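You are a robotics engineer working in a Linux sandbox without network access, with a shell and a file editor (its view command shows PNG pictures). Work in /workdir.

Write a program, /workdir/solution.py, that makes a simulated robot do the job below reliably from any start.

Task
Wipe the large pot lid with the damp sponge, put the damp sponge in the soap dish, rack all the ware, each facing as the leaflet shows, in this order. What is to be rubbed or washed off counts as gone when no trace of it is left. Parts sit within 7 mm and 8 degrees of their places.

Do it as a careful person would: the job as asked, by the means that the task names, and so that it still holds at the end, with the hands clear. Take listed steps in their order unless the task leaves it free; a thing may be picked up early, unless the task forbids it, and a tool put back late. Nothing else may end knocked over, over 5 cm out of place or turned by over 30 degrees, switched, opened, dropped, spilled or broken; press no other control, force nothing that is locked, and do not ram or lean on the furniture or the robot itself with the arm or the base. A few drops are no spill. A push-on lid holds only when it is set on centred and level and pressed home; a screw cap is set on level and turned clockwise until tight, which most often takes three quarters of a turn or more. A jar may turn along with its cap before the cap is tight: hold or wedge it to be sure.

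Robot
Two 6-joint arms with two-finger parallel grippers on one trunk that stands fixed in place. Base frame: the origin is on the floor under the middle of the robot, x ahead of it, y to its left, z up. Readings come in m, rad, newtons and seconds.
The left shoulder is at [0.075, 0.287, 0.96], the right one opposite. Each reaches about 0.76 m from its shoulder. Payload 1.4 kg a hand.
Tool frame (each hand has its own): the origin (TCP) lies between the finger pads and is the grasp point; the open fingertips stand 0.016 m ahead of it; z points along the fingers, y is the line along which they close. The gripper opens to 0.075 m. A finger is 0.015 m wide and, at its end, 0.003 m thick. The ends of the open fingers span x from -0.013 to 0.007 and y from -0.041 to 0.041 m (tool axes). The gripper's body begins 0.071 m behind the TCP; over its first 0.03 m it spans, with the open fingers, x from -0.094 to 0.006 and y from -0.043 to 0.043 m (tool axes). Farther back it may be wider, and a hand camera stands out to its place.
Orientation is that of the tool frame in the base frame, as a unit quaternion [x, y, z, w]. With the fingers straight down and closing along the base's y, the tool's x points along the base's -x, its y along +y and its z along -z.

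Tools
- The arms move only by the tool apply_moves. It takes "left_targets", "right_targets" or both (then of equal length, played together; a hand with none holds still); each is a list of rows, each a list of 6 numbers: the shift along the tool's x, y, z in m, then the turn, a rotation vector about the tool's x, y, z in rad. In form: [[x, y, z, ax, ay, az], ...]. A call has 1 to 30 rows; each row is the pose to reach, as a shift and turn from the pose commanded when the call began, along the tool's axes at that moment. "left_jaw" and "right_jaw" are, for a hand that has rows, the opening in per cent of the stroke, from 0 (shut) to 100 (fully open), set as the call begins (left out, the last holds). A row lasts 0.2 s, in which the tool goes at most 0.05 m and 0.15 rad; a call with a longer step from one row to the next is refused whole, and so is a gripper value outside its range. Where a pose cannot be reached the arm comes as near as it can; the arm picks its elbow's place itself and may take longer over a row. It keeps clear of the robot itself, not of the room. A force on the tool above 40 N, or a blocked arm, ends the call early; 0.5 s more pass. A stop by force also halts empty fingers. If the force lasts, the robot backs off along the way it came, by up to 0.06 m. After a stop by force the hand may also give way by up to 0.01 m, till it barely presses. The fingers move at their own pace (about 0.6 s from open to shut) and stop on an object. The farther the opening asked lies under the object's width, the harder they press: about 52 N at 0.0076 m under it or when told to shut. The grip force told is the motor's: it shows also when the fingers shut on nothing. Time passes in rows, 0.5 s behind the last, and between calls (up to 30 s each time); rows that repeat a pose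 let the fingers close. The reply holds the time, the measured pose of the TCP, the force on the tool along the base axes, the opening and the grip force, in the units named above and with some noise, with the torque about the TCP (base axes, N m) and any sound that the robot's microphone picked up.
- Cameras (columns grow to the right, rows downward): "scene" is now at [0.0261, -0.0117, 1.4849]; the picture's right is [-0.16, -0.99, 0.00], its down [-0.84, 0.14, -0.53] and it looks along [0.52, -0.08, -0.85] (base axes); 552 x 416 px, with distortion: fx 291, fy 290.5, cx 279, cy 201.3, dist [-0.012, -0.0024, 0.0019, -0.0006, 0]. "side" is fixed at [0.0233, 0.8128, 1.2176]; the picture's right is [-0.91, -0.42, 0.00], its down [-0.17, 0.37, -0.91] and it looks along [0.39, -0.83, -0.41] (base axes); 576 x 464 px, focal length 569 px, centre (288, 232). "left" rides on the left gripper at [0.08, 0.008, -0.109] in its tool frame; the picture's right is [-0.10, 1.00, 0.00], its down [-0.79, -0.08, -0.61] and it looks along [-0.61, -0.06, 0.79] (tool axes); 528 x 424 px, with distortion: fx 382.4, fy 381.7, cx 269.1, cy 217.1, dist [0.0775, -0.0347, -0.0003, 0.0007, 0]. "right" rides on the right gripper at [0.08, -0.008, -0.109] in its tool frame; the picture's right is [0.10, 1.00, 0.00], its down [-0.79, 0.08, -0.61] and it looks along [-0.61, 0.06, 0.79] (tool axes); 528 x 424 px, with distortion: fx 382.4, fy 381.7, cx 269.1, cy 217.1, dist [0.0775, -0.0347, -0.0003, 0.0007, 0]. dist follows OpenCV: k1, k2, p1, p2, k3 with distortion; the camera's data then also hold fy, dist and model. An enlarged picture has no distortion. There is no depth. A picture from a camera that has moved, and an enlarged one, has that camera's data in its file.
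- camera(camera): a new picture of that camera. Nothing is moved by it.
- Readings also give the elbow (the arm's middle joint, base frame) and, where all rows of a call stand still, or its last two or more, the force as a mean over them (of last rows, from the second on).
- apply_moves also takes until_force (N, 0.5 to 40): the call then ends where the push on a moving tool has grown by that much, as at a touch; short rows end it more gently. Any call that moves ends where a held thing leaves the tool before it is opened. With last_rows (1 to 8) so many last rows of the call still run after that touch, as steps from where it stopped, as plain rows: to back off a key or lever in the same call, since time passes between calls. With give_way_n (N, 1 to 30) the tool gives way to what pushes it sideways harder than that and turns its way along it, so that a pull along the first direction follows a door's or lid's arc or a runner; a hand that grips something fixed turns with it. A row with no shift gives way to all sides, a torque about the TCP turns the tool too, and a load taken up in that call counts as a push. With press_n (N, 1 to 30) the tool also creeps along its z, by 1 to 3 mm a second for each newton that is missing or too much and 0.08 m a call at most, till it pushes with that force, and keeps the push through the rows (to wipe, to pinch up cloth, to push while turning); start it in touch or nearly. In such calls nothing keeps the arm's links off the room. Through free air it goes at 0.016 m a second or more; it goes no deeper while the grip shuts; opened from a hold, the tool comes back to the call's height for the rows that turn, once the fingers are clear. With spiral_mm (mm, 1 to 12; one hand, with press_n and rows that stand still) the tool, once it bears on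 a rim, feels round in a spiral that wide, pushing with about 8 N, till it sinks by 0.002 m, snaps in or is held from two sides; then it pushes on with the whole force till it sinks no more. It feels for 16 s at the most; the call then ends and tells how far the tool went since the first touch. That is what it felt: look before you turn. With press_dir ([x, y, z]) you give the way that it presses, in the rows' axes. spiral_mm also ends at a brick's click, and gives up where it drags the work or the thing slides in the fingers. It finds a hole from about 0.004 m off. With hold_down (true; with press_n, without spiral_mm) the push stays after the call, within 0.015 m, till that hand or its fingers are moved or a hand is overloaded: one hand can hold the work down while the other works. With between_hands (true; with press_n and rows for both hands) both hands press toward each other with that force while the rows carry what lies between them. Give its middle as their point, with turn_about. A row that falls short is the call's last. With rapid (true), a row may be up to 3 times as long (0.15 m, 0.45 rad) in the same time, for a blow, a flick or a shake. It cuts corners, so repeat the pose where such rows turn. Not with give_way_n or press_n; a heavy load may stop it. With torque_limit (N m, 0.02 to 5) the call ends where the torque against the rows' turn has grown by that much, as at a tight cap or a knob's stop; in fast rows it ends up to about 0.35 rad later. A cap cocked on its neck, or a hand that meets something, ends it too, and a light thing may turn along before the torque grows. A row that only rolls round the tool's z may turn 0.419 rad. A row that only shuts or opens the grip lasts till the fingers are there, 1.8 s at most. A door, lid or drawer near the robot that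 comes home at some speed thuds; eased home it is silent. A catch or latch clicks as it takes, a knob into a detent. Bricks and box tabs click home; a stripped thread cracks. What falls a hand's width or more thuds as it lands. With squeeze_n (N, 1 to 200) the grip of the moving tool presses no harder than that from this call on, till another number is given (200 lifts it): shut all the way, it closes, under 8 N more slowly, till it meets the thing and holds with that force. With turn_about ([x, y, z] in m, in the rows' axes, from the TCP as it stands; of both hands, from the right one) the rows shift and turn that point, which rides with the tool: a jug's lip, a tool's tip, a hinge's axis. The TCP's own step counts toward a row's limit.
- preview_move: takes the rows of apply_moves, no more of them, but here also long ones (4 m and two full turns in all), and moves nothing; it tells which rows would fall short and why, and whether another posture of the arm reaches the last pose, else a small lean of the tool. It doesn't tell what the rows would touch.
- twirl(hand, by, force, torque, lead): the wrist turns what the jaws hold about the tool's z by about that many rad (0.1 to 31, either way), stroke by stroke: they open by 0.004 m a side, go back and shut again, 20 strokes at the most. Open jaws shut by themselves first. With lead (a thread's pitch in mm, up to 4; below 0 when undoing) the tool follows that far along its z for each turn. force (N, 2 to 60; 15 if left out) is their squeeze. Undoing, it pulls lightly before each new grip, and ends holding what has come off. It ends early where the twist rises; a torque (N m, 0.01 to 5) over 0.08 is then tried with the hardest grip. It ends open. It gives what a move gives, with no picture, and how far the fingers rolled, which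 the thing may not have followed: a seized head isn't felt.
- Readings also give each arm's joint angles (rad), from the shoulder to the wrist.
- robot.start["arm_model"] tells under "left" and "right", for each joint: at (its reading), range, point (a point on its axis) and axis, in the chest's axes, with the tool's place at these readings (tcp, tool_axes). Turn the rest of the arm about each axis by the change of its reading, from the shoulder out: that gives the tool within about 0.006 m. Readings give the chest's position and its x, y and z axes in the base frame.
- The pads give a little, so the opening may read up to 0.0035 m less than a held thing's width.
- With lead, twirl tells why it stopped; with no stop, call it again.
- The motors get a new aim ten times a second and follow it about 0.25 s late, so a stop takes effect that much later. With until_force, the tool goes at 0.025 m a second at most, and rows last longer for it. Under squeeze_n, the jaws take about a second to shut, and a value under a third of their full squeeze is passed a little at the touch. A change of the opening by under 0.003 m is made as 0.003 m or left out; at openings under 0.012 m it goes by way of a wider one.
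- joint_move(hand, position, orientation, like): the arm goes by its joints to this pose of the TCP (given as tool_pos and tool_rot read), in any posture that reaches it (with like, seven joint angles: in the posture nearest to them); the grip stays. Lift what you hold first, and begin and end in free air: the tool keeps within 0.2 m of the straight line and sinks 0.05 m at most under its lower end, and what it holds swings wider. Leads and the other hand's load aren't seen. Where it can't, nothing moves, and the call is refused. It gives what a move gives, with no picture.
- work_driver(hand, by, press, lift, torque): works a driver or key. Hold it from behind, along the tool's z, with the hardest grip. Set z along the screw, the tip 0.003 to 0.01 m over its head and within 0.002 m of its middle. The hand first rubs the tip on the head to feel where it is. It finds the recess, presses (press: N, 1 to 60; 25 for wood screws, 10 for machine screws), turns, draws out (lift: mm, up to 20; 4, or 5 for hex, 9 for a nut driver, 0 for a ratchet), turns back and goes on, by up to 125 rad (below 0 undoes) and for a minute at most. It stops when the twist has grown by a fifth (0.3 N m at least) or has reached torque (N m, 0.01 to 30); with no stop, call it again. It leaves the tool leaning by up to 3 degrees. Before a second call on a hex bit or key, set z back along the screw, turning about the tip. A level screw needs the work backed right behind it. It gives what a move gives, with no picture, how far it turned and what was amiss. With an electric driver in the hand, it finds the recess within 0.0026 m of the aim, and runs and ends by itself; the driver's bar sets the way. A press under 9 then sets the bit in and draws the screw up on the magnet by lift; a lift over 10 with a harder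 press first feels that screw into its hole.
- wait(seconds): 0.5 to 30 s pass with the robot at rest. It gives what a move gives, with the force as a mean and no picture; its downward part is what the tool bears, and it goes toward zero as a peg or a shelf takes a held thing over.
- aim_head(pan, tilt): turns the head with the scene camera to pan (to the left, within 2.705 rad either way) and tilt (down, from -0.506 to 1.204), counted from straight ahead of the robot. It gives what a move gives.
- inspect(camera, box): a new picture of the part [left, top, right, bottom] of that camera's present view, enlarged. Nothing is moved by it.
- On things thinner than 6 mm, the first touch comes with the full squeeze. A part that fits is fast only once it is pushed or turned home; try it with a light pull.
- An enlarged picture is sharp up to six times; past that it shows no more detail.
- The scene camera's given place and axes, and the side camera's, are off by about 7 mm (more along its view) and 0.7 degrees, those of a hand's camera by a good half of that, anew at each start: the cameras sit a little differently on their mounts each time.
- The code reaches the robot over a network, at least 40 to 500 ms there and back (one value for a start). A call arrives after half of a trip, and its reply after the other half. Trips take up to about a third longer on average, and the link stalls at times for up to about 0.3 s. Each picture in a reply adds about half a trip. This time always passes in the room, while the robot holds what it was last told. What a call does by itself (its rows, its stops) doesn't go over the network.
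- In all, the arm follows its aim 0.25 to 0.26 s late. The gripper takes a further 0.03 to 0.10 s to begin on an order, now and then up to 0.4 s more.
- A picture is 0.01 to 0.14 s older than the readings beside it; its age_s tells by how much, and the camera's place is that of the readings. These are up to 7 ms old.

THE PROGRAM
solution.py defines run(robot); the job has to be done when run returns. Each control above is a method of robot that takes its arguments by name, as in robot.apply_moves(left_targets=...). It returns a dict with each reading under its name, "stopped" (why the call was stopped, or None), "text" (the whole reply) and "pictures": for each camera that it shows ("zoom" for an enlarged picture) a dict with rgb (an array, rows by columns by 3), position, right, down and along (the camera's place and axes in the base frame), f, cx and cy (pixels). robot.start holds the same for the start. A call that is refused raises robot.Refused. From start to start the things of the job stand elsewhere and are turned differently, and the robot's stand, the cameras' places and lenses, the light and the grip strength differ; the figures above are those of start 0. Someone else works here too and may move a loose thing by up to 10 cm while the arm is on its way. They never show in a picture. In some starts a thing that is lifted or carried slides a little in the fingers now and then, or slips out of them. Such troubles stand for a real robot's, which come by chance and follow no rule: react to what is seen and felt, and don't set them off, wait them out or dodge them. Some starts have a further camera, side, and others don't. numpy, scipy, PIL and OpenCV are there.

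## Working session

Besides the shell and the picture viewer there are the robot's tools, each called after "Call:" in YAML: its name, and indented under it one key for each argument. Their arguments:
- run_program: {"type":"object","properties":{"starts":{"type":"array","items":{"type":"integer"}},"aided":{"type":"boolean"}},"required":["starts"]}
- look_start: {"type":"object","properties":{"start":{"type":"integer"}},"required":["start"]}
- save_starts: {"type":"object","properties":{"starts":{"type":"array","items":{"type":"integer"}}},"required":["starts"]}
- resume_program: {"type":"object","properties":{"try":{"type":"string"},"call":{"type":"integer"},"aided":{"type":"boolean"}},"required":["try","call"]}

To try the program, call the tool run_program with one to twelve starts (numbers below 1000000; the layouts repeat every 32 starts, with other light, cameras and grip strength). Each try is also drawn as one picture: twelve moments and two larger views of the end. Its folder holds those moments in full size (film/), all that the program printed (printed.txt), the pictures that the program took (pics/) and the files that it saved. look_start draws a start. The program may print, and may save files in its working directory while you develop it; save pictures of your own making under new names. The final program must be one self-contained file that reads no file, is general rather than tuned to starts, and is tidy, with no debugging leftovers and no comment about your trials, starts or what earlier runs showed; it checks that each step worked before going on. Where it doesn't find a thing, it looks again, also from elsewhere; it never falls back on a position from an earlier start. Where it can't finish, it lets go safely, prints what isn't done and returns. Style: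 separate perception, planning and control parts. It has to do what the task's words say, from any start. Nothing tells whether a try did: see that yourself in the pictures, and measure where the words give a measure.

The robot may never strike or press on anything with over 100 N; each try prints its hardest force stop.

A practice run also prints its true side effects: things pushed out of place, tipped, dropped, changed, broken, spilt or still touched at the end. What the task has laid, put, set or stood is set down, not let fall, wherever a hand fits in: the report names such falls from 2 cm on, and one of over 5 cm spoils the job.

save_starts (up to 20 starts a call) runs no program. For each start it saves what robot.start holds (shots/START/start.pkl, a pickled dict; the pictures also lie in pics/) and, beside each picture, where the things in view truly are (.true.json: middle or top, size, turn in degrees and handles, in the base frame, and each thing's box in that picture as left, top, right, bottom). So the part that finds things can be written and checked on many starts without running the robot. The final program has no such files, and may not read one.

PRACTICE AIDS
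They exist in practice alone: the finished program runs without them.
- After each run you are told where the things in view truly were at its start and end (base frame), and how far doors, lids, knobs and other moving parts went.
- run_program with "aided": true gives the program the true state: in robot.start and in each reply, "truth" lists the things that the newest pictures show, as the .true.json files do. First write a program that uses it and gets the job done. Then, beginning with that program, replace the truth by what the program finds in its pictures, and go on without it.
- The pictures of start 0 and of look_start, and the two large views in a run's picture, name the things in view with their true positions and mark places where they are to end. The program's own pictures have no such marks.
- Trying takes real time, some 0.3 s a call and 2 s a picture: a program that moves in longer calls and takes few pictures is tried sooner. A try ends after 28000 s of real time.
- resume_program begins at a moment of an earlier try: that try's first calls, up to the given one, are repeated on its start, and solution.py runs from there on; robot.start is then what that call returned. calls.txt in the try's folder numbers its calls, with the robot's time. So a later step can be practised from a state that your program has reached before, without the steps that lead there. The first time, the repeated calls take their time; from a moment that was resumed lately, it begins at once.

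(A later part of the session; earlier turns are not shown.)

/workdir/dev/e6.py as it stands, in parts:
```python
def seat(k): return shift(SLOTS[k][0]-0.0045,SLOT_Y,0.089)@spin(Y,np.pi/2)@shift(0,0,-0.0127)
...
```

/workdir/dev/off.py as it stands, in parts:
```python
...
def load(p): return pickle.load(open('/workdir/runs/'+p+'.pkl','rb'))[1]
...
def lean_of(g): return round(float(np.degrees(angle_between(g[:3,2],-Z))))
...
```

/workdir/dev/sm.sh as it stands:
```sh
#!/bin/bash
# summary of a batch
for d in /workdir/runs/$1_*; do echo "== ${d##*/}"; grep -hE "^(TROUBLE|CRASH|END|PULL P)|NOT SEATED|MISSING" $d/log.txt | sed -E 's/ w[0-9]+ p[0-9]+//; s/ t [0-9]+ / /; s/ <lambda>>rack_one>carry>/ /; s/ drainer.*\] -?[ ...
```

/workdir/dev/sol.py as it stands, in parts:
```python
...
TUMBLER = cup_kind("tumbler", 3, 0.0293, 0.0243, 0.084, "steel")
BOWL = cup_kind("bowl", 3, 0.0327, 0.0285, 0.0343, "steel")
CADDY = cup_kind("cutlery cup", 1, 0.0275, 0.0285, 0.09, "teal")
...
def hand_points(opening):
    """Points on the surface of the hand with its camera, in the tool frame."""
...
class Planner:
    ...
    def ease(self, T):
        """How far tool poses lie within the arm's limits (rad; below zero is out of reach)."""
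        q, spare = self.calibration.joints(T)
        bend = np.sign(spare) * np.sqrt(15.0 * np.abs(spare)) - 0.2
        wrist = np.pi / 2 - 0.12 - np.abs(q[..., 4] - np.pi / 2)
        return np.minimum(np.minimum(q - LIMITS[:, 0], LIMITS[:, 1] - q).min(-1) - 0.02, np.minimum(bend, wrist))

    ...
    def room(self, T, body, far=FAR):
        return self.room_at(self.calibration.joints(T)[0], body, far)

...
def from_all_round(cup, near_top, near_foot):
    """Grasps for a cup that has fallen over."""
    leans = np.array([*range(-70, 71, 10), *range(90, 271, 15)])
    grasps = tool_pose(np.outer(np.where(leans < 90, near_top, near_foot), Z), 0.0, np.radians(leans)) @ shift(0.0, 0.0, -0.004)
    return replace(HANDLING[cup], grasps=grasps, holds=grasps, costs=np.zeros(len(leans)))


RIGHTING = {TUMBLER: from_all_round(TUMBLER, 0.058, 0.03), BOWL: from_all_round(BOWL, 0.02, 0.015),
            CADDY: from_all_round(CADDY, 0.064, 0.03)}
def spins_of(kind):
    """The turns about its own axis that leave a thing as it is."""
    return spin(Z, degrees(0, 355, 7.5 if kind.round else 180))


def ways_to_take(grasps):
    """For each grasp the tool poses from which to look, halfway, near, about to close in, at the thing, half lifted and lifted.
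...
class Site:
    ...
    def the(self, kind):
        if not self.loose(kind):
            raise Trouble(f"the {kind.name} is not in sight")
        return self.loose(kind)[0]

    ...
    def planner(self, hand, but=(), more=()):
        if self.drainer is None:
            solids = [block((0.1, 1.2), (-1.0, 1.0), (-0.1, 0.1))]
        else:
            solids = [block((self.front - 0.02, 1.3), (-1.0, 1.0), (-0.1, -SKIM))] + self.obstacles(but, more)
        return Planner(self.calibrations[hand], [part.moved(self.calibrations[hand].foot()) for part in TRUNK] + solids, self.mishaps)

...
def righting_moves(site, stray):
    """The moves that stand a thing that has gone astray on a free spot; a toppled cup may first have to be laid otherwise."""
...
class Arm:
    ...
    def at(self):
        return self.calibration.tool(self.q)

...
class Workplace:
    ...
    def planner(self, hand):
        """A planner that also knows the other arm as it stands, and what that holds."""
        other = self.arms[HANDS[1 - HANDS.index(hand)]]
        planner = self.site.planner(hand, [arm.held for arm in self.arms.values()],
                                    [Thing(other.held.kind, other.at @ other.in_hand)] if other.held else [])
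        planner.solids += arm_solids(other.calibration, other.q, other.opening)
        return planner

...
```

Call:
run_program:
  starts: [146,178,149,140,166,151,144,141,142,143,145,147]

```text
start 146: the program ran to its end; ended at 2412 s after 1445 calls; force stops 0; side effects: none; picture: runs/052_start146/film.png
truly, at the start (base frame, m): 
truly, at the end (base frame, m): damp sponge middle [0.36, 0.044, 0.76]; large pot lid middle [0.517, -0.123, 0.84], turned 93.0 degrees; soap dish top [0.361, 0.044, 0.744], turned -89.0 degrees; dish drainer middle [0.615, -0.006, 0.773], turned 89.0 degrees; small pot lid middle [0.577, -0.125, 0.826], turned -50.0 degrees; steel snack plate middle [0.679, -0.128, 0.827], turned 89.0 degrees; steel snack plate middle [0.629, -0.127, 0.827], turned -83.0 degrees; steel snack plate middle [0.729, -0.129, 0.827], turned -132.0 degrees; steel tea tumbler middle [0.616, 0.092, 0.799], turned 121.0 degrees; steel tea tumbler middle [0.617, 0.17, 0.799], turned 130.0 degrees; steel tea tumbler middle [0.612, 0.015, 0.799], turned 58.0 degrees; steel chutney bowl middle [0.713, 0.165, 0.774], turned 172.0 degrees; steel chutney bowl middle [0.706, 0.01, 0.774], turned 103.0 degrees; steel chutney bowl middle [0.709, 0.086, 0.774], turned 97.0 degrees; cutlery cup middle [0.525, 0.096, 0.801], turned -14.0 degrees
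undone: []

start 178: the program ran to its end; ended at 2425 s after 1616 calls; force stops 0; side effects: none; picture: runs/052_start178/film.png
truly, at the start (base frame, m): 
truly, at the end (base frame, m): damp sponge middle [0.36, 0.045, 0.76]; large pot lid middle [0.567, -0.136, 0.84], turned 100.0 degrees; soap dish top [0.361, 0.044, 0.744], turned -89.0 degrees; dish drainer middle [0.648, -0.006, 0.773], turned 96.0 degrees; small pot lid middle [0.627, -0.129, 0.826], turned -42.0 degrees; steel snack plate middle [0.728, -0.118, 0.827], turned 97.0 degrees; steel snack plate middle [0.678, -0.123, 0.827], turned -75.0 degrees; steel snack plate middle [0.778, -0.112, 0.828], turned -95.0 degrees; steel tea tumbler middle [0.637, 0.095, 0.799], turned 131.0 degrees; steel tea tumbler middle [0.627, 0.169, 0.799], turned 170.0 degrees; steel tea tumbler middle [0.645, 0.015, 0.799], turned 66.0 degrees; steel chutney bowl middle [0.735, 0.023, 0.774], turned 136.0 degrees; steel chutney bowl middle [0.719, 0.177, 0.774], turned 134.0 degrees; steel chutney bowl middle [0.726, 0.101, 0.774], turned 30.0 degrees; cutlery cup middle [0.544, 0.083, 0.801], turned 9.0 degrees
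undone: []

start 149: the program ran to its end; ended at 1575 s after 1052 calls; force stops 0; side effects: none; picture: runs/052_start149/film.png
truly, at the start (base frame, m): 
truly, at the end (base frame, m): damp sponge middle [0.438, 0.026, 0.76]; large pot lid middle [0.761, 0.14, 0.841], turned 103.0 degrees; soap dish top [0.438, 0.025, 0.744], turned -91.0 degrees; dish drainer middle [0.674, 0.015, 0.773], turned -87.0 degrees; small pot lid middle [0.701, 0.138, 0.826], turned 133.0 degrees; steel snack plate middle [0.6, 0.131, 0.828], turned 152.0 degrees; steel snack plate middle [0.649, 0.134, 0.828], turned -105.0 degrees; steel snack plate middle [0.55, 0.128, 0.827], turned -92.0 degrees; steel tea tumbler middle [0.677, -0.006, 0.799], turned 93.0 degrees; steel tea tumbler middle [0.685, -0.164, 0.799], turned 121.0 degrees; steel tea tumbler middle [0.68, -0.083, 0.799], turned 28.0 degrees; steel chutney bowl middle [0.583, -0.008, 0.774], turned 91.0 degrees; steel chutney bowl middle [0.595, -0.167, 0.774], turned 86.0 degrees; steel chutney bowl middle [0.59, -0.087, 0.774], turned 78.0 degrees; cutlery cup middle [0.826, -0.269, 0.769], turned 97.0 degrees
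Trouble: the bowl is not where it was.
Trouble: the bowl is not in the fingers.
Trouble: the right arm was stopped on its way.
Trouble: the tumbler is not where it was.
Trouble: the bowl is not in the fingers.
Trouble: the bowl is not in the fingers.
undone: ['racking a cutlery cup']

start 140: the program ran to its end; ended at 1558 s after 1225 calls; force stops 0; side effects: none; picture: runs/052_start140/film.png
truly, at the start (base frame, m): 
truly, at the end (base frame, m): damp sponge middle [0.415, 0.001, 0.76]; large pot lid middle [0.74, 0.122, 0.84], turned -85.0 degrees; soap dish top [0.415, -0.003, 0.744], turned -116.0 degrees; dish drainer middle [0.654, -0.005, 0.773], turned -86.0 degrees; small pot lid middle [0.68, 0.118, 0.826], turned 106.0 degrees; steel snack plate middle [0.628, 0.114, 0.827], turned -87.0 degrees; steel snack plate middle [0.578, 0.11, 0.827], turned 102.0 degrees; steel snack plate middle [0.528, 0.107, 0.827], turned 79.0 degrees; steel tea tumbler middle [0.665, -0.18, 0.799], turned 114.0 degrees; steel tea tumbler middle [0.659, -0.102, 0.799], turned 51.0 degrees; steel tea tumbler middle [0.655, -0.023, 0.799], turned 32.0 degrees; steel chutney bowl middle [0.574, -0.182, 0.774], turned -49.0 degrees; steel chutney bowl middle [0.565, -0.031, 0.774], turned 68.0 degrees; steel chutney bowl middle [0.567, -0.108, 0.774], turned -166.0 degrees; cutlery cup middle [0.753, -0.098, 0.801], turned -137.0 degrees
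Trouble: the large lid is not where it was.
Trouble: the fingers do not get round the plate.
undone: []

start 166: the program ran to its end; ended at 1397 s after 1040 calls; force stops 0; side effects: none; picture: runs/052_start166/film.png
truly, at the start (base frame, m): 
truly, at the end (base frame, m): damp sponge middle [0.376, 0.107, 0.76]; large pot lid middle [0.696, 0.183, 0.841], turned -93.0 degrees; soap dish top [0.377, 0.107, 0.744], turned -75.0 degrees; dish drainer middle [0.627, 0.046, 0.773], turned -79.0 degrees; small pot lid middle [0.637, 0.171, 0.826], turned 90.0 degrees; steel snack plate middle [0.587, 0.161, 0.828], turned -72.0 degrees; steel snack plate middle [0.489, 0.141, 0.828], turned -79.0 degrees; steel snack plate middle [0.538, 0.151, 0.828], turned -73.0 degrees; steel tea tumbler middle [0.648, -0.051, 0.799], turned 15.0 degrees; steel tea tumbler middle [0.664, -0.126, 0.799], turned 14.0 degrees; steel tea tumbler middle [0.634, 0.026, 0.799], turned 59.0 degrees; steel chutney bowl middle [0.542, 0.01, 0.774], turned 68.0 degrees; steel chutney bowl middle [0.571, -0.143, 0.774], turned 114.0 degrees; steel chutney bowl middle [0.559, -0.068, 0.774], turned 91.0 degrees; cutlery cup middle [0.738, -0.032, 0.801], turned 20.0 degrees
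Trouble: the fingers do not get round the plate.
Trouble: the plate is not where it was.
undone: []

start 151: the program ran to its end; ended at 1605 s after 1027 calls; force stops 0; side effects: none; picture: runs/052_start151/film.png
truly, at the start (base frame, m): 
truly, at the end (base frame, m): damp sponge middle [0.396, 0.008, 0.76]; large pot lid middle [0.748, 0.125, 0.841], turned 91.0 degrees; soap dish top [0.394, 0.008, 0.744], turned -2.0 degrees; dish drainer middle [0.647, 0.01, 0.773], turned -93.0 degrees; small pot lid middle [0.688, 0.129, 0.826], turned -90.0 degrees; steel snack plate middle [0.587, 0.134, 0.828], turned 81.0 degrees; steel snack plate middle [0.637, 0.131, 0.827], turned -85.0 degrees; steel snack plate middle [0.537, 0.136, 0.828], turned -87.0 degrees; steel tea tumbler middle [0.648, -0.011, 0.799], turned 152.0 degrees; steel tea tumbler middle [0.639, -0.163, 0.799], turned 6.0 degrees; steel tea tumbler middle [0.643, -0.085, 0.799], turned 32.0 degrees; steel chutney bowl middle [0.548, -0.16, 0.774], turned 118.0 degrees; steel chutney bowl middle [0.555, -0.005, 0.774], turned -162.0 degrees; steel chutney bowl middle [0.551, -0.083, 0.774], turned -158.0 degrees; cutlery cup middle [0.734, -0.094, 0.801], turned 5.0 degrees
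Trouble: the left arm was stopped on its way.
Trouble: the fingers do not get round the plate.
undone: []

start 144: the program ran to its end; ended at 1448 s after 997 calls; force stops 0; side effects: none; picture: runs/052_start144/film.png
truly, at the start (base frame, m): 
truly, at the end (base frame, m): damp sponge middle [0.439, -0.065, 0.76]; large pot lid middle [0.744, 0.022, 0.841], turned -84.0 degrees; soap dish top [0.441, -0.066, 0.744], turned -91.0 degrees; dish drainer middle [0.661, -0.105, 0.773], turned -85.0 degrees; small pot lid middle [0.684, 0.017, 0.826], turned 71.0 degrees; steel snack plate middle [0.633, 0.013, 0.828], turned 99.0 degrees; steel snack plate middle [0.583, 0.008, 0.827], turned -82.0 degrees; steel snack plate middle [0.533, 0.004, 0.828], turned -105.0 degrees; steel tea tumbler middle [0.661, -0.126, 0.799], turned 137.0 degrees; steel tea tumbler middle [0.672, -0.206, 0.799], turned -166.0 degrees; steel tea tumbler middle [0.68, -0.279, 0.799], turned 119.0 degrees; steel chutney bowl middle [0.579, -0.211, 0.774], turned -140.0 degrees; steel chutney bowl middle [0.572, -0.135, 0.774], turned 94.0 degrees; steel chutney bowl middle [0.584, -0.289, 0.774], turned -111.0 degrees; cutlery cup middle [0.761, -0.196, 0.801], turned 57.0 degrees
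Trouble: the tumbler is not where it was.
undone: []

start 141: the program ran to its end; ended at 1303 s after 906 calls; force stops 0; side effects: none; picture: runs/052_start141/film.png
truly, at the start (base frame, m): 
truly, at the end (base frame, m): damp sponge middle [0.328, -0.009, 0.76]; large pot lid middle [0.65, 0.078, 0.841], turned -118.0 degrees; soap dish top [0.327, -0.009, 0.744], turned 103.0 degrees; dish drainer middle [0.56, -0.045, 0.773], turned -88.0 degrees; small pot lid middle [0.591, 0.076, 0.826], turned -86.0 degrees; steel snack plate middle [0.541, 0.074, 0.827], turned 94.0 degrees; steel snack plate middle [0.439, 0.071, 0.828], turned 87.0 degrees; steel snack plate middle [0.489, 0.073, 0.828], turned -86.0 degrees; steel tea tumbler middle [0.564, -0.22, 0.799], turned 131.0 degrees; steel tea tumbler middle [0.561, -0.064, 0.799], turned 25.0 degrees; steel tea tumbler middle [0.561, -0.145, 0.799], turned 123.0 degrees; steel chutney bowl middle [0.474, -0.221, 0.774], turned 77.0 degrees; steel chutney bowl middle [0.469, -0.066, 0.774], turned 162.0 degrees; steel chutney bowl middle [0.471, -0.145, 0.774], turned -128.0 degrees; cutlery cup middle [0.656, -0.141, 0.801], turned -67.0 degrees
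Trouble: the plate is not where it was.
Trouble: the bowl is not in the fingers.
undone: []

start 142: the program ran to its end; ended at 1439 s after 906 calls; force stops 0; side effects: none; picture: runs/052_start142/film.png
truly, at the start (base frame, m): 
truly, at the end (base frame, m): damp sponge middle [0.373, -0.042, 0.76]; large pot lid middle [0.741, 0.014, 0.84], turned 89.0 degrees; soap dish top [0.375, -0.041, 0.744], turned -82.0 degrees; dish drainer middle [0.636, -0.096, 0.773], turned -95.0 degrees; small pot lid middle [0.681, 0.02, 0.826], turned 93.0 degrees; steel snack plate middle [0.63, 0.025, 0.828], turned -115.0 degrees; steel snack plate middle [0.581, 0.03, 0.828], turned -77.0 degrees; steel snack plate middle [0.53, 0.034, 0.828], turned 64.0 degrees; steel tea tumbler middle [0.635, -0.116, 0.799], turned 122.0 degrees; steel tea tumbler middle [0.627, -0.195, 0.799], turned 49.0 degrees; steel tea tumbler middle [0.624, -0.272, 0.799], turned 103.0 degrees; steel chutney bowl middle [0.539, -0.186, 0.774], turned 164.0 degrees; steel chutney bowl middle [0.544, -0.108, 0.774], turned 30.0 degrees; steel chutney bowl middle [0.528, -0.262, 0.774], turned -43.0 degrees; cutlery cup middle [0.72, -0.202, 0.801], turned 10.0 degrees
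Trouble: the left arm was stopped on its way.
Trouble: the tumbler is not in the fingers.
undone: []

start 143: the program ran to its end; ended at 1813 s after 1340 calls; force stops 0; side effects: none; picture: runs/052_start143/film.png
truly, at the start (base frame, m): 
truly, at the end (base frame, m): damp sponge middle [0.4, 0.048, 0.76]; large pot lid middle [0.703, 0.117, 0.84], turned -97.0 degrees; soap dish top [0.4, 0.046, 0.744], turned -89.0 degrees; dish drainer middle [0.613, -0.006, 0.773], turned -88.0 degrees; small pot lid middle [0.643, 0.116, 0.826], turned 77.0 degrees; steel snack plate middle [0.591, 0.114, 0.828], turned -62.0 degrees; steel snack plate middle [0.541, 0.112, 0.828], turned -154.0 degrees; steel snack plate middle [0.491, 0.11, 0.828], turned 91.0 degrees; steel tea tumbler middle [0.618, -0.105, 0.799], turned 124.0 degrees; steel tea tumbler middle [0.615, -0.027, 0.799], turned 38.0 degrees; steel tea tumbler middle [0.621, -0.18, 0.799], turned 91.0 degrees; steel chutney bowl middle [0.525, -0.106, 0.774], turned 120.0 degrees; steel chutney bowl middle [0.528, -0.181, 0.774], turned 103.0 degrees; steel chutney bowl middle [0.522, -0.029, 0.774], turned -173.0 degrees; cutlery cup middle [0.709, -0.101, 0.801], turned -154.0 degrees
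Trouble: the large lid is not where it was.
Trouble: the small lid is not where it was.
Trouble: the small lid is not where it was.
Trouble: the right arm was stopped on its way.
undone: []

start 145: the program ran to its end; ended at 1180 s after 794 calls; force stops 0; side effects: none; picture: runs/052_start145/film.png
truly, at the start (base frame, m): 
truly, at the end (base frame, m): damp sponge middle [0.393, -0.007, 0.76]; large pot lid middle [0.719, 0.071, 0.84], turned -92.0 degrees; soap dish top [0.393, -0.009, 0.744], turned -90.0 degrees; dish drainer middle [0.622, -0.047, 0.773], turned -91.0 degrees; small pot lid middle [0.659, 0.072, 0.826], turned 64.0 degrees; steel snack plate middle [0.608, 0.073, 0.828], turned -80.0 degrees; steel snack plate middle [0.558, 0.075, 0.828], turned 81.0 degrees; steel snack plate middle [0.508, 0.076, 0.828], turned 92.0 degrees; steel tea tumbler middle [0.62, -0.146, 0.799], turned 108.0 degrees; steel tea tumbler middle [0.621, -0.067, 0.799], turned 17.0 degrees; steel tea tumbler middle [0.619, -0.223, 0.799], turned 150.0 degrees; steel chutney bowl middle [0.526, -0.219, 0.774], turned -11.0 degrees; steel chutney bowl middle [0.532, -0.065, 0.774], turned 33.0 degrees; steel chutney bowl middle [0.53, -0.142, 0.774], turned -104.0 degrees; cutlery cup middle [0.712, -0.148, 0.801], turned -51.0 degrees
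undone: []

start 147: the program ran to its end; ended at 1392 s after 1033 calls; force stops 0; side effects: none; picture: runs/052_start147/film.png
truly, at the start (base frame, m): 
truly, at the end (base frame, m): damp sponge middle [0.305, -0.02, 0.76]; large pot lid middle [0.645, 0.053, 0.841], turned -122.0 degrees; soap dish top [0.308, -0.019, 0.744], turned 81.0 degrees; dish drainer middle [0.551, -0.068, 0.773], turned -90.0 degrees; small pot lid middle [0.585, 0.052, 0.826], turned -91.0 degrees; steel snack plate middle [0.534, 0.053, 0.828], turned 86.0 degrees; steel snack plate middle [0.484, 0.053, 0.828], turned 95.0 degrees; steel snack plate middle [0.434, 0.053, 0.828], turned 77.0 degrees; steel tea tumbler middle [0.553, -0.242, 0.799], turned 163.0 degrees; steel tea tumbler middle [0.553, -0.088, 0.799], turned 79.0 degrees; steel tea tumbler middle [0.552, -0.166, 0.799], turned 142.0 degrees; steel chutney bowl middle [0.46, -0.164, 0.774], turned 77.0 degrees; steel chutney bowl middle [0.461, -0.086, 0.774], turned 46.0 degrees; steel chutney bowl middle [0.46, -0.243, 0.774], turned 121.0 degrees; cutlery cup middle [0.643, -0.166, 0.801], turned 25.0 degrees
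Trouble: the right arm was stopped on its way.
undone: []
```

```bash
cd /workdir; cp -r src dev/src_052; cp dev/sol.py dev/clean_052.py; dev/sm.sh 052 130 7; grep -A22 "MOVE right cutlery" runs/052_start149/log.txt | cut -c1-170 | head -30; python3 dev/lids.py 052
```

```text
== 052_start140
TROUBLE the large lid is not where it was c65 <lambda>>wipe_lid>carry>take>grasp>look_closely
TROUBLE the fingers do not get round the plate c946 take>grasp
END [] t 1553.1 wall 3446
== 052_start141
TROUBLE the plate is not where it was c562 take>grasp>look_closely
TROUBLE the bowl is not in the fingers c813 take>check_grip
END [] t 1298.3 wall 3304
== 052_start142
TROUBLE the left arm was stopped on its way c438 put>go>travel
TROUBLE the tumbler is not in the fingers c555 take>check_grip
END [] t 1432.0 wall 3290
== 052_start143
TROUBLE the large lid is not where it was c275 <lambda>>wipe_lid>clean>turn_lid>look_closely
TROUBLE the small lid is not where it was c671 take>grasp>look_closely
TROUBLE the small lid is not where it was c695 take>grasp>look_closely
TROUBLE the right arm was stopped on its way c1153 put>go>travel
END [] t 1807.0 wall 5353
== 052_start144
TROUBLE the tumbler is not where it was c452 take>grasp>look_closely
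END [] t 1434.6 wall 3383
== 052_start145
END [] t 1176.5 wall 2929
== 052_start146
END [] t 2401.8 wall 4599
== 052_start147
TROUBLE the right arm was stopped on its way c487 put>go>travel
END [] t 1386.4 wall 3131
== 052_start149
TROUBLE the bowl is not where it was c624 take>grasp>look_closely
TROUBLE the bowl is not in the fingers c691 take>check_grip
TROUBLE the right arm was stopped on its way c837 put>go>travel
TROUBLE the tumbler is not where it was c899 take>grasp>look_closely
TROUBLE the bowl is not in the fingers c968 take>check_grip
TROUBLE the bowl is not in the fingers c996 take>check_grip
END ['racking a cutlery cup'] t 1560.8 wall 3506
== 052_start151
TROUBLE the left arm was stopped on its way c343 put>go>travel
TROUBLE the fingers do not get round the plate c674 take>grasp
END [] t 1600.7 wall 3364
== 052_start166
TROUBLE the fingers do not get round the plate c549 take>grasp
TROUBLE the plate is not where it was c620 take>grasp>look_closely
END [] t 1390.7 wall 3267
== 052_start178
END [] t 2411.5 wall 4757
MOVE right cutlery cup [ 408.5 -492.2   -0. ] to [768.6 -73.8  15.3] merit 0.46 lean 60 t 1221 c822 w3045 p129
   fit ying cutlery cup 0.91 [ 2.5  5.5 -1.7 -6.2 23.9  0. ] d090
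   fit ying cutlery cup 0.94 [-1.5  0.   2.2  3.1 -7.6 -0. ] d091
  shut cutlery cup open 57.0 F [-0.7 -0.1  0.9] miss [ 2.5 -1.2  2.  -4.6 -5.2 -4.8] [] t 1242 c833 w3060 p129
  lifted cutlery cup open 56.8 F [ 0.7  0.8 -1.8] miss [ 0.4 -0.4  0.2  1.4 -0.7 -6.3] [] t 1246 c836 w3066 p129
  call 837 apply_moves t 1250.2 stopped in row 17 (right hand): the held thing left the tool; the commanded ['heard: thud']
TROUBLE the right arm was stopped on its way t 1250 c837 w3073 p129 <lambda>>rack_one>carry>put>go>travel
   fit ated cutlery cup 0.11 [-3.4 -2.6 -2.7 17.3 -0.5 -0.8] d093
  STRAY cutlery cup 0.81  [ 781.2 -273.    27.4] [98.7 16.  -0.1] t 1262 c855 w3096 p135
survey seated 14  d094 drainer [-35.2   2.5] 3.2 t 1262 c855 w3096 p135
   at cutlery cup [ 781.2 -273.    27.4] 129
SAVED c855 call 855 t 1262.0 wall 3097
MOVE right tumbler [ 498.5 -179.3   -0. ] to [ 680.9 -156.1   15.3] merit 2.61 lean 50 t 1262 c855 w3100 p138
   fit ying tumbler 0.63 [ 4.2  2.1 -0.  -3.8 -6.8  0. ] d095
   fit ying tumbler 0.54 [-0.5 -3.   0.5 -9.1 -7.2  0. ] d096
  shut tumbler open 51.2 F [-1.  -0.5  0.5] miss [-1.4 -0.3  0.2  1.5  4.  -5.6] [] t 1292 c870 w3123 p139
  lifted tumbler open 51.2 F [ 0.  -0.1 -1.1] miss [-1.5 -0.1  0.9 -0.9  8.1 -4.4] [] t 1296 c872 w3127 p139
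  hover tumbler open 51.2 F [-2.7 -0.7 -0.8] miss [-4.3 -0.7 -0.4 -0.5 13.4 -9.7] [] t 1299 c873 w3132 p139
   fit held tumbler 0.74 [-1.5  0.4  0.4 -9.6  1.4  2.4] d097
   sighted
  in tumbler open 51.0 F [-0.7  0.4  0.1] miss [-3.2  0.3  0.4 -1.5  7.3  2.8] ['3.2'] t 1308 c881 w3145 p139
  out tumbler open 62.0 F [1.8 0.1 0.8] miss [-1.8 -0.4  0.5 -0.9 -5.2  6. ] [] t 1311 c883 w3149 p139
   fit ated tumbler 0.78 [ -0.8  -2.9   3.2  -5.1 -17.9  -2.9] d098
```

View /workdir/runs/052_start149/film.png

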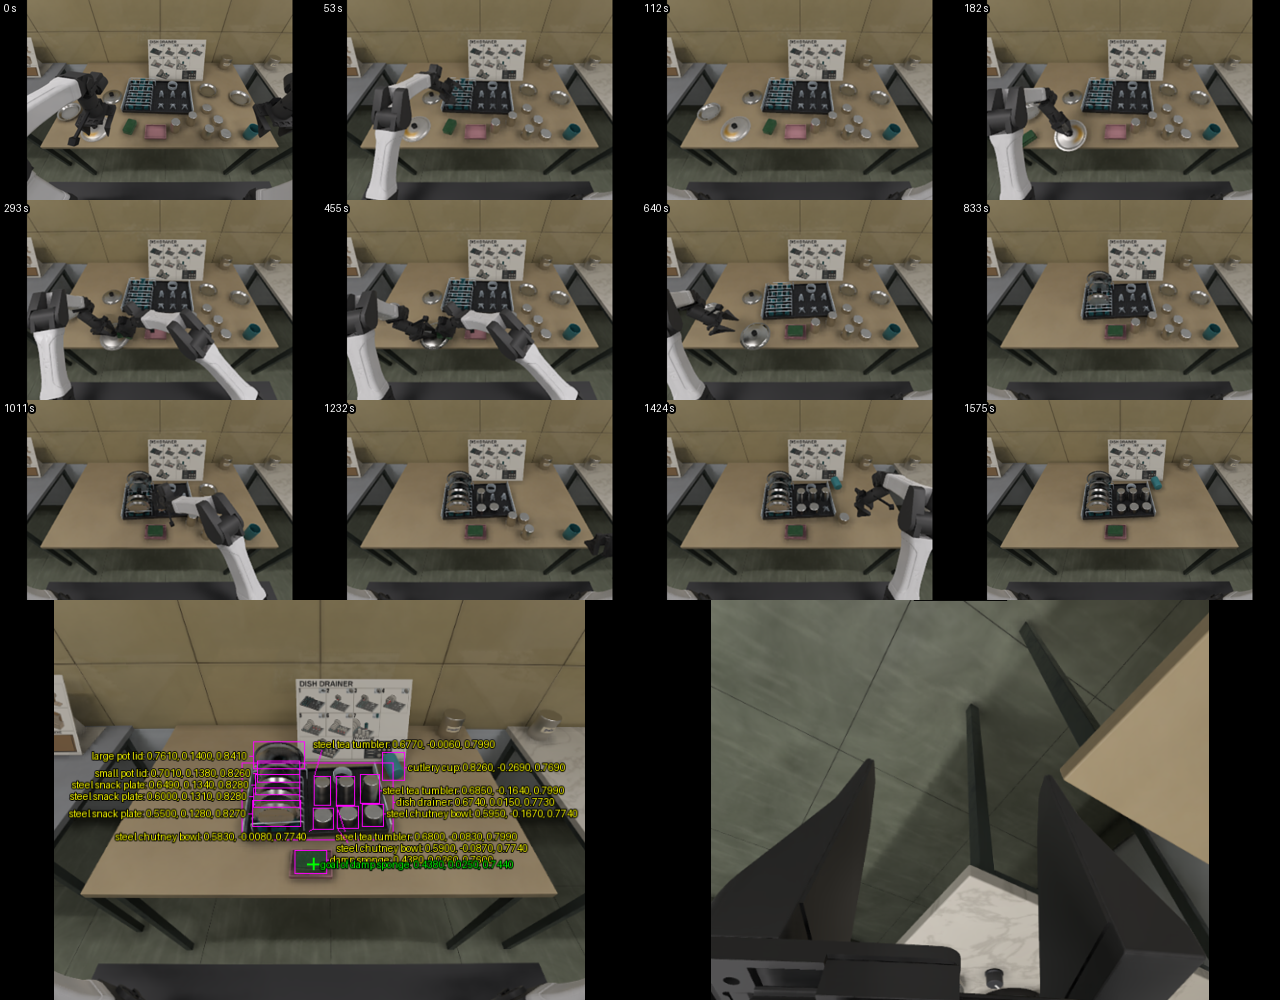

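```bash
cd /workdir/dev && cat > t82.py <<'EOF'
from off import *
import sol
w=load('052_start149/c855');site=w.site
cup=site.the(CADDY);print(cup.at[:3,3],cup.at[:3,2],site.middle,CADDY.height,CADDY.radius,TUMBLER.height,BOWL.height)
p=site.planner('right',(cup,))
sp=spins_of(CADDY);sp=sp[np.abs((cup.at@sp)[:,2,1])<0.2]
for nf in (0.03,0.022,0.015,0.01):
    h=from_all_round(CADDY,0.064,nf)
    W=ways_to_take(cup.at@sp[:,None]@h.grasps).reshape(-1,7,4,4);e=p.ease(W).min(-1);k=np.argsort(-e)[:12]
    print(nf,'ease',e[k],'room',1000*p.room(W[k],hand_points(h.jaw)).min(-1),[lean_of(x[4]) for x in W[k]])
    sol.RIGHTING[CADDY]=h;t0=time.time();print([(m.merit,m.seat.at[:3,3]) for m in righting_moves(site,cup)],time.time()-t0)
EOF
export OMP_NUM_THREADS=1; python3 t82.py
```

```text
[ 0.78 -0.27  0.03] [ 0.99  0.16 -0.  ] [0.71 0.02 0.  ] 0.09 0.0285 0.084 0.0343
0.03 ease [-0.64 -0.65 -0.67 -0.7  -0.72 -0.75 -0.91 -0.91 -0.91 -0.97 -0.97 -0.98] room [-45.19 -43.7  -44.74 -32.63 -30.33 -32.08 -44.81 -44.8  -43.9    1.27 -25.09 -44.42] [90, 90, 90, 75, 75, 75, 105, 105, 105, 45, 60, 75]
[] 1.3236360549926758
0.022 ease [-0.49 -0.51 -0.53 -0.56 -0.59 -0.63 -0.83 -0.83 -0.83 -0.93 -0.95 -0.96] room [-44.62 -41.48 -45.32 -34.04 -31.7  -33.45 -45.04 -44.93 -45.6    7.5    9.98 -45.52] [90, 90, 90, 75, 75, 75, 105, 105, 105, 60, 60, 90]
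[] 1.2200517654418945
0.015 ease [-0.07 -0.13 -0.3  -0.36 -0.42 -0.48 -0.75 -0.75 -0.75 -0.85 -0.88 -0.91] room [-43.02 -39.65 -43.33 -35.29 -32.94 -34.68 -45.83 -45.93 -45.96   6.99   9.49   7.26] [90, 90, 90, 75, 75, 75, 105, 105, 105, 60, 60, 60]
[] 1.4259874820709229
0.01 ease [ 0.1   0.08  0.05  0.02 -0.05 -0.29 -0.69 -0.69 -0.69 -0.79 -0.82 -0.86] room [-43.02 -39.66 -43.18 -35.62 -33.56 -35.58 -45.39 -45.42 -45.98   6.61   9.13   6.9 ] [90, 90, 90, 75, 75, 75, 105, 105, 105, 60, 60, 60]
[] 1.3598475456237793
```

View /workdir/pics/lids.png

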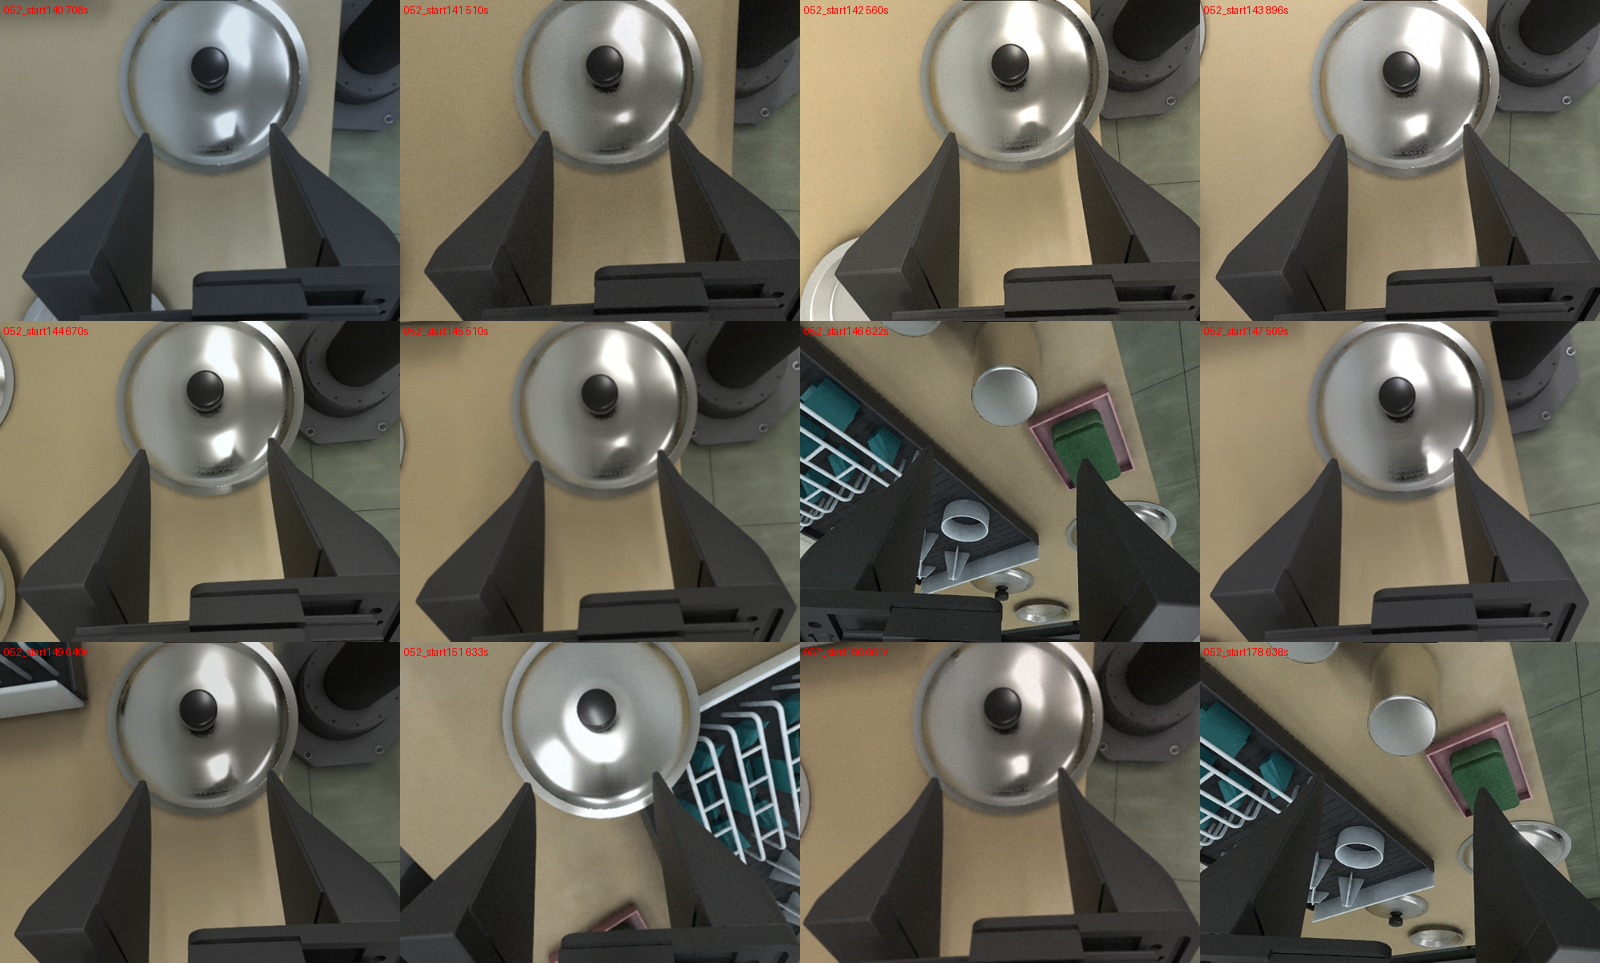

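```bash
cd /workdir && for s in 146 178; do grep -E "swivelled|drawn|PULL" runs/052_start$s/log.txt | sed 's/np.float64//g; s/F \[.*\] \[/[/' | cut -c1-100; done; grep -A26 "PULL Shove(y=np" runs/052_start146/log.txt | awk 'NR%3==0' | cut -c1-120; for s in 143 166 151 140; do echo == $s; grep -B3 -A4 -E "TROUBLE the (fingers|small|large)" runs/052_start$s/log.txt | grep -v -E "SAVED|^survey|^--|STRAY" | cut -c1-110; done; python3 -c "
import cv2,numpy as np,glob
fs=[f for s in (146,178) for f in sorted(glob.glob('runs/052_start%d/*yinglargelid.jpg'%s))[-4::2]]
print(fs);cv2.imwrite('pics/m.png',np.hstack([cv2.resize(cv2.imread(f),(400,321)) for f in fs]))"
```

```text
PULL Shove(y=0.17, slide=(0.0869301180193991)) t 719 c399 w2437 p65
  drawn [ 0.4 -0.4  1.1] [  67.7   13.1   13.3   24.8 -287.1   56.8]
PULL Shove(y=0.11, slide=(0.0670713485074879)) t 783 c434 w2533 p80
  drawn [-1.3 -1.   0.8] [  45.7    3.9   15.9   -1.  -213.8   26.5]
PULL Shove(y=0.11, slide=(0.047772529695787984)) t 842 c465 w2610 p94
  drawn [1.3 0.  2.2] [  57.6    3.3   14.2   -8.3 -260.8   51.8]
PULL Shove(y=0.11, slide=(0.025703243974829627)) t 903 c498 w2681 p105
  drawn [14.2 -0.9 16.5] [  66.7    3.8    2.6    3.2 -293.4   84.2]
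PULL Shove(y=0.17, slide=(0.008059941435603034)) t 966 c538 w2759 p115
  drawn [ 9.4 -2.3  9.6] [  46.9   -0.7    1.8  -23.1 -200.4   55.9]
  swivelled large lid open 29.1 ['74.6'] t 1209 c677 w3056 p143
  swivelled large lid open 29.1 ['70.5'] t 1222 c687 w3076 p143
  swivelled large lid open 29.1 ['72.0'] t 1235 c696 w3095 p143
  swivelled small lid open 28.9 ['121.1'] t 1999 c1167 w3949 p232
  swivelled small lid open 28.9 ['-57.6'] t 2019 c1179 w3975 p232
PULL Shove(y=(0.19), slide=(-0.07441966089781175)) t 2342 c1404 w4398 p265
  drawn [-10.5  -1.3   1.9] [-19.8  -7.7 -19.8 -41.9 103.5 -13.2]
PULL Shove(y=0.17, slide=(0.08695049007284932)) t 735 c452 w2464 p72
  drawn [-0.4  0.7  1.6] [  53.6    5.8   15.5    8.1 -239.1   33.5]
PULL Shove(y=0.17, slide=(0.0732474146867957)) t 794 c491 w2545 p87
  drawn [ 2.4 -0.2  2.7] [  60.6    7.1   13.1    0.7 -265.6   49.9]
PULL Shove(y=0.11, slide=(0.0575619119836)) t 856 c529 w2635 p102
  drawn [14.5 -0.3 12.2] [  68.4    7.3    4.3   10.2 -293.7   86.8]
PULL Shove(y=0.17, slide=(0.020353914261937632)) t 927 c578 w2738 p114
  drawn [14.5 -2.5 13.2] [  62.2   -2.7    0.4  -27.7 -272.1   88.7]
  swivelled large lid open 28.6 ['236.0'] t 1198 c745 w3090 p153
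  swivelled large lid open 28.6 ['-24.4'] t 1213 c756 w3113 p153
  swivelled small lid open 28.6 ['120.7'] t 2018 c1315 w4038 p256
  swivelled small lid open 28.6 ['-52.1'] t 2038 c1327 w4066 p256
PULL Shove(y=(0.19), slide=(-0.07576542896826576)) t 2296 c1526 w4429 p288
  drawn [-11.   -0.5   1.2] [-17.9  -7.3 -16.8 -16.9  89.5 -20.7]
PULL Shove(y=(0.19), slide=(-0.028437715663191143)) t 2360 c1575 w4614 p295
  drawn [-8.9 -1.2 -1.6] [-21.8  -6.4 -25.8 -23.5 119.1 -23.9]
    dragged [-5.   3.  -0.6] [-5.7 -1.7 -5.1 -3.9 35.3  3.7] [ 359.1 -143.5   24.2]
    dragged [-8.4  1.9  0.2] [-3.9 -0.6 -4.1 -3.5 26.6  7.2] [ 376.4 -150.8   25.5]
    dragged [-7.6  2.1 -1. ] [-1.7 -1.4 -1.9 -9.   5.7 -6.4] [ 394.1 -159.8   28.1]
    dragged [-9.5  0.5  1.3] [ 0.1 -0.3 -0.7 -2.2  0.2 -3.1] [ 411.4 -167.    29.5]
    dragged [-9.2  1.1 -0.3] [-1.2 -1.1 -1.8 -9.1  6.7 -1.6] [ 425.6 -176.2   28.8]
    dragged [-11.2   0.6  -0.6] [-2.1 -1.2 -2.3 -0.4 10.  -5.6] [ 440.2 -184.5   28.5]
  drawn [-10.5  -1.3   1.9] [-19.8  -7.7 -19.8 -41.9 103.5 -13.2]
END [] t 2401.8 wall 4599
== 143
  shut large lid open 29.5 F [ 0.2 -0.8 -0.1] miss [ 0.8  0.1  1.6 -6.   2.3 -1.3] [] t 407 c255 w1533 p22
  rubbed sponge open 31.9 F [-1.9 -2.7  4.6] miss [  3.9   9.6  14.2  50.9 -14.5 -16.1] [] t 421 c262 w1645 p2
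   fit ying large lid 0.32 [ 0.6 -0.3 -0.1 -3.9 12.9 -0. ] d017
TROUBLE the large lid is not where it was t 435 c275 w1748 p22 <lambda>>wipe_lid>clean>turn_lid>look_closely
  hover sponge open 31.6 F [ 0.7  2.2 -1. ] miss [ 0.7  2.5  3.   9.2 -7.9  9.9] [] t 440 c280 w1774 p22
  in sponge open 31.9 F [-1.  -1.   3.6] miss [ 0.8  1.1  2.8  2.  -2.4  1.4] ['3.1'] t 446 c286 w1806 p22
  out sponge open 63.9 F [ 0.4  2.1 -1.1] miss [ 1.   0.2 -0.3 -3.4  1.4  0.9] [] t 449 c288 w1817 p22
MOVE left small lid [624.6 321.3   0. ] to [668.1 124.5  89. ] merit 1.88 lean 39 t 976 c669 w4317 p46
   fit ying small lid 0.83 [ 14.5   2.8   3.   -3.7 -16.3   0. ] d051
TROUBLE the small lid is not where it was t 988 c671 w4325 p46 <lambda>>rack_one>carry>take>grasp>look_closely
MOVE left small lid [624.6 321.4   0. ] to [558.4 321.    0. ] merit 2.71 lean 25 t 999 c693 w4348 p50
   fit ying small lid 0.84 [ 17.2   3.2   4.    3.9 -15.7  -0. ] d054
TROUBLE the small lid is not where it was t 1012 c695 w4354 p50 <lambda>>rack_one>carry>take>grasp>look_closel
MOVE left small lid [624.6 321.4   0. ] to [558.4 321.    0. ] merit 2.39 lean 20 t 1022 c717 w4377 p55
   fit ying small lid 0.71 [  5.6   1.1   1.4   0.2 -12.1  -0. ] d057
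== 166
  shut plate open 5.0 F [2.6 1.6 0.5] miss [  0.6   2.2   5.2  17.3 -21.1  12. ] [] t 807 c534 w2483 p50
   fit ying plate 0.83 [ 1.6  1.3  1.2  0.6 -1.7  0. ] d044
  shut plate open 4.0 F [-3.6  0.5  2.4] miss [  3.8   3.   13.4  21.8 -29.8   7.9] [] t 822 c548 w2498 p50
TROUBLE the fingers do not get round the plate t 824 c549 w2499 p50 <lambda>>rack_one>carry>take>grasp
   at plate [669.6 591.7  -0. ] 0
MOVE left plate [669.6 591.7  -0. ] to [579.3 166.8  88.7] merit 2.24 lean 63 t 834 c571 w2528 p53
== 151
  shut plate open 5.0 F [-0.7 -0.9  0.9] miss [  1.8   4.1  10.1  38.  -24.    3.5] [] t 1066 c662 w2689 p79
   fit ying plate 0.77 [ 2.6  3.1 -0.6 -6.4  1.3 -0. ] d072
  shut plate open 4.5 F [ 0.2 -0.8  1. ] miss [  2.1   6.   14.5  47.1 -36.5   8. ] [] t 1079 c673 w2700 p79
TROUBLE the fingers do not get round the plate t 1080 c674 w2701 p79 <lambda>>rack_one>carry>take>grasp
   at plate [375.8 258.6  -0. ] 1
MOVE right plate [375.8 258.6  -0. ] to [545.7 127.   88.7] merit 1.90 lean 63 t 1096 c690 w2737 p86
== 140
MOVE left large lid [457.2 331.4   0. ] to [405.2 291.8   0. ] merit 3.00 lean 35 t 128 c58 w141 p15
   fit ying large lid 0.86 [-0.2  0.3 -0.7 -4.9 -7.7 -0. ] d002
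   fit ying large lid -0.04 [ 3.9 -1.2  2.6 -0.  -3.4  0. ] d003
TROUBLE the large lid is not where it was t 138 c65 w151 p15 <lambda>>wipe_lid>carry>take>grasp>look_closely
   at large lid [550.7 317.9   0. ] 149
WIPE right 2.62 [405.2 291.8   0. ] -105 lean 30 t 147 c87 w177 p20
  shut plate open 5.0 F [ 0.3 -0.6  1.2] miss [  2.7   2.4   6.1  22.2 -25.    6.1] [] t 1238 c934 w3008 p116
   fit ying plate 0.83 [ 2.8  3.   1.3 -0.2 -3.9 -0. ] d089
  shut plate open 5.0 F [ 0.5 -0.1 -0.6] miss [-0.5  2.7  4.3 16.8 -4.2  7.9] [] t 1250 c945 w3018 p116
TROUBLE the fingers do not get round the plate t 1251 c946 w3018 p116 <lambda>>rack_one>carry>take>grasp
   at plate [490.3 543.6  -0. ] 1
MOVE left plate [490.3 543.6  -0. ] to [623.3 112.4  88.7] merit 2.10 lean 63 t 1260 c968 w3041 p119
['runs/052_start146/d021_yinglargelid.jpg', 'runs/052_start146/d057_yinglargelid.jpg', 'runs/052_start178/d021_yinglargelid.jpg', 'runs/052_start178/d058_yinglargelid.jpg']
```

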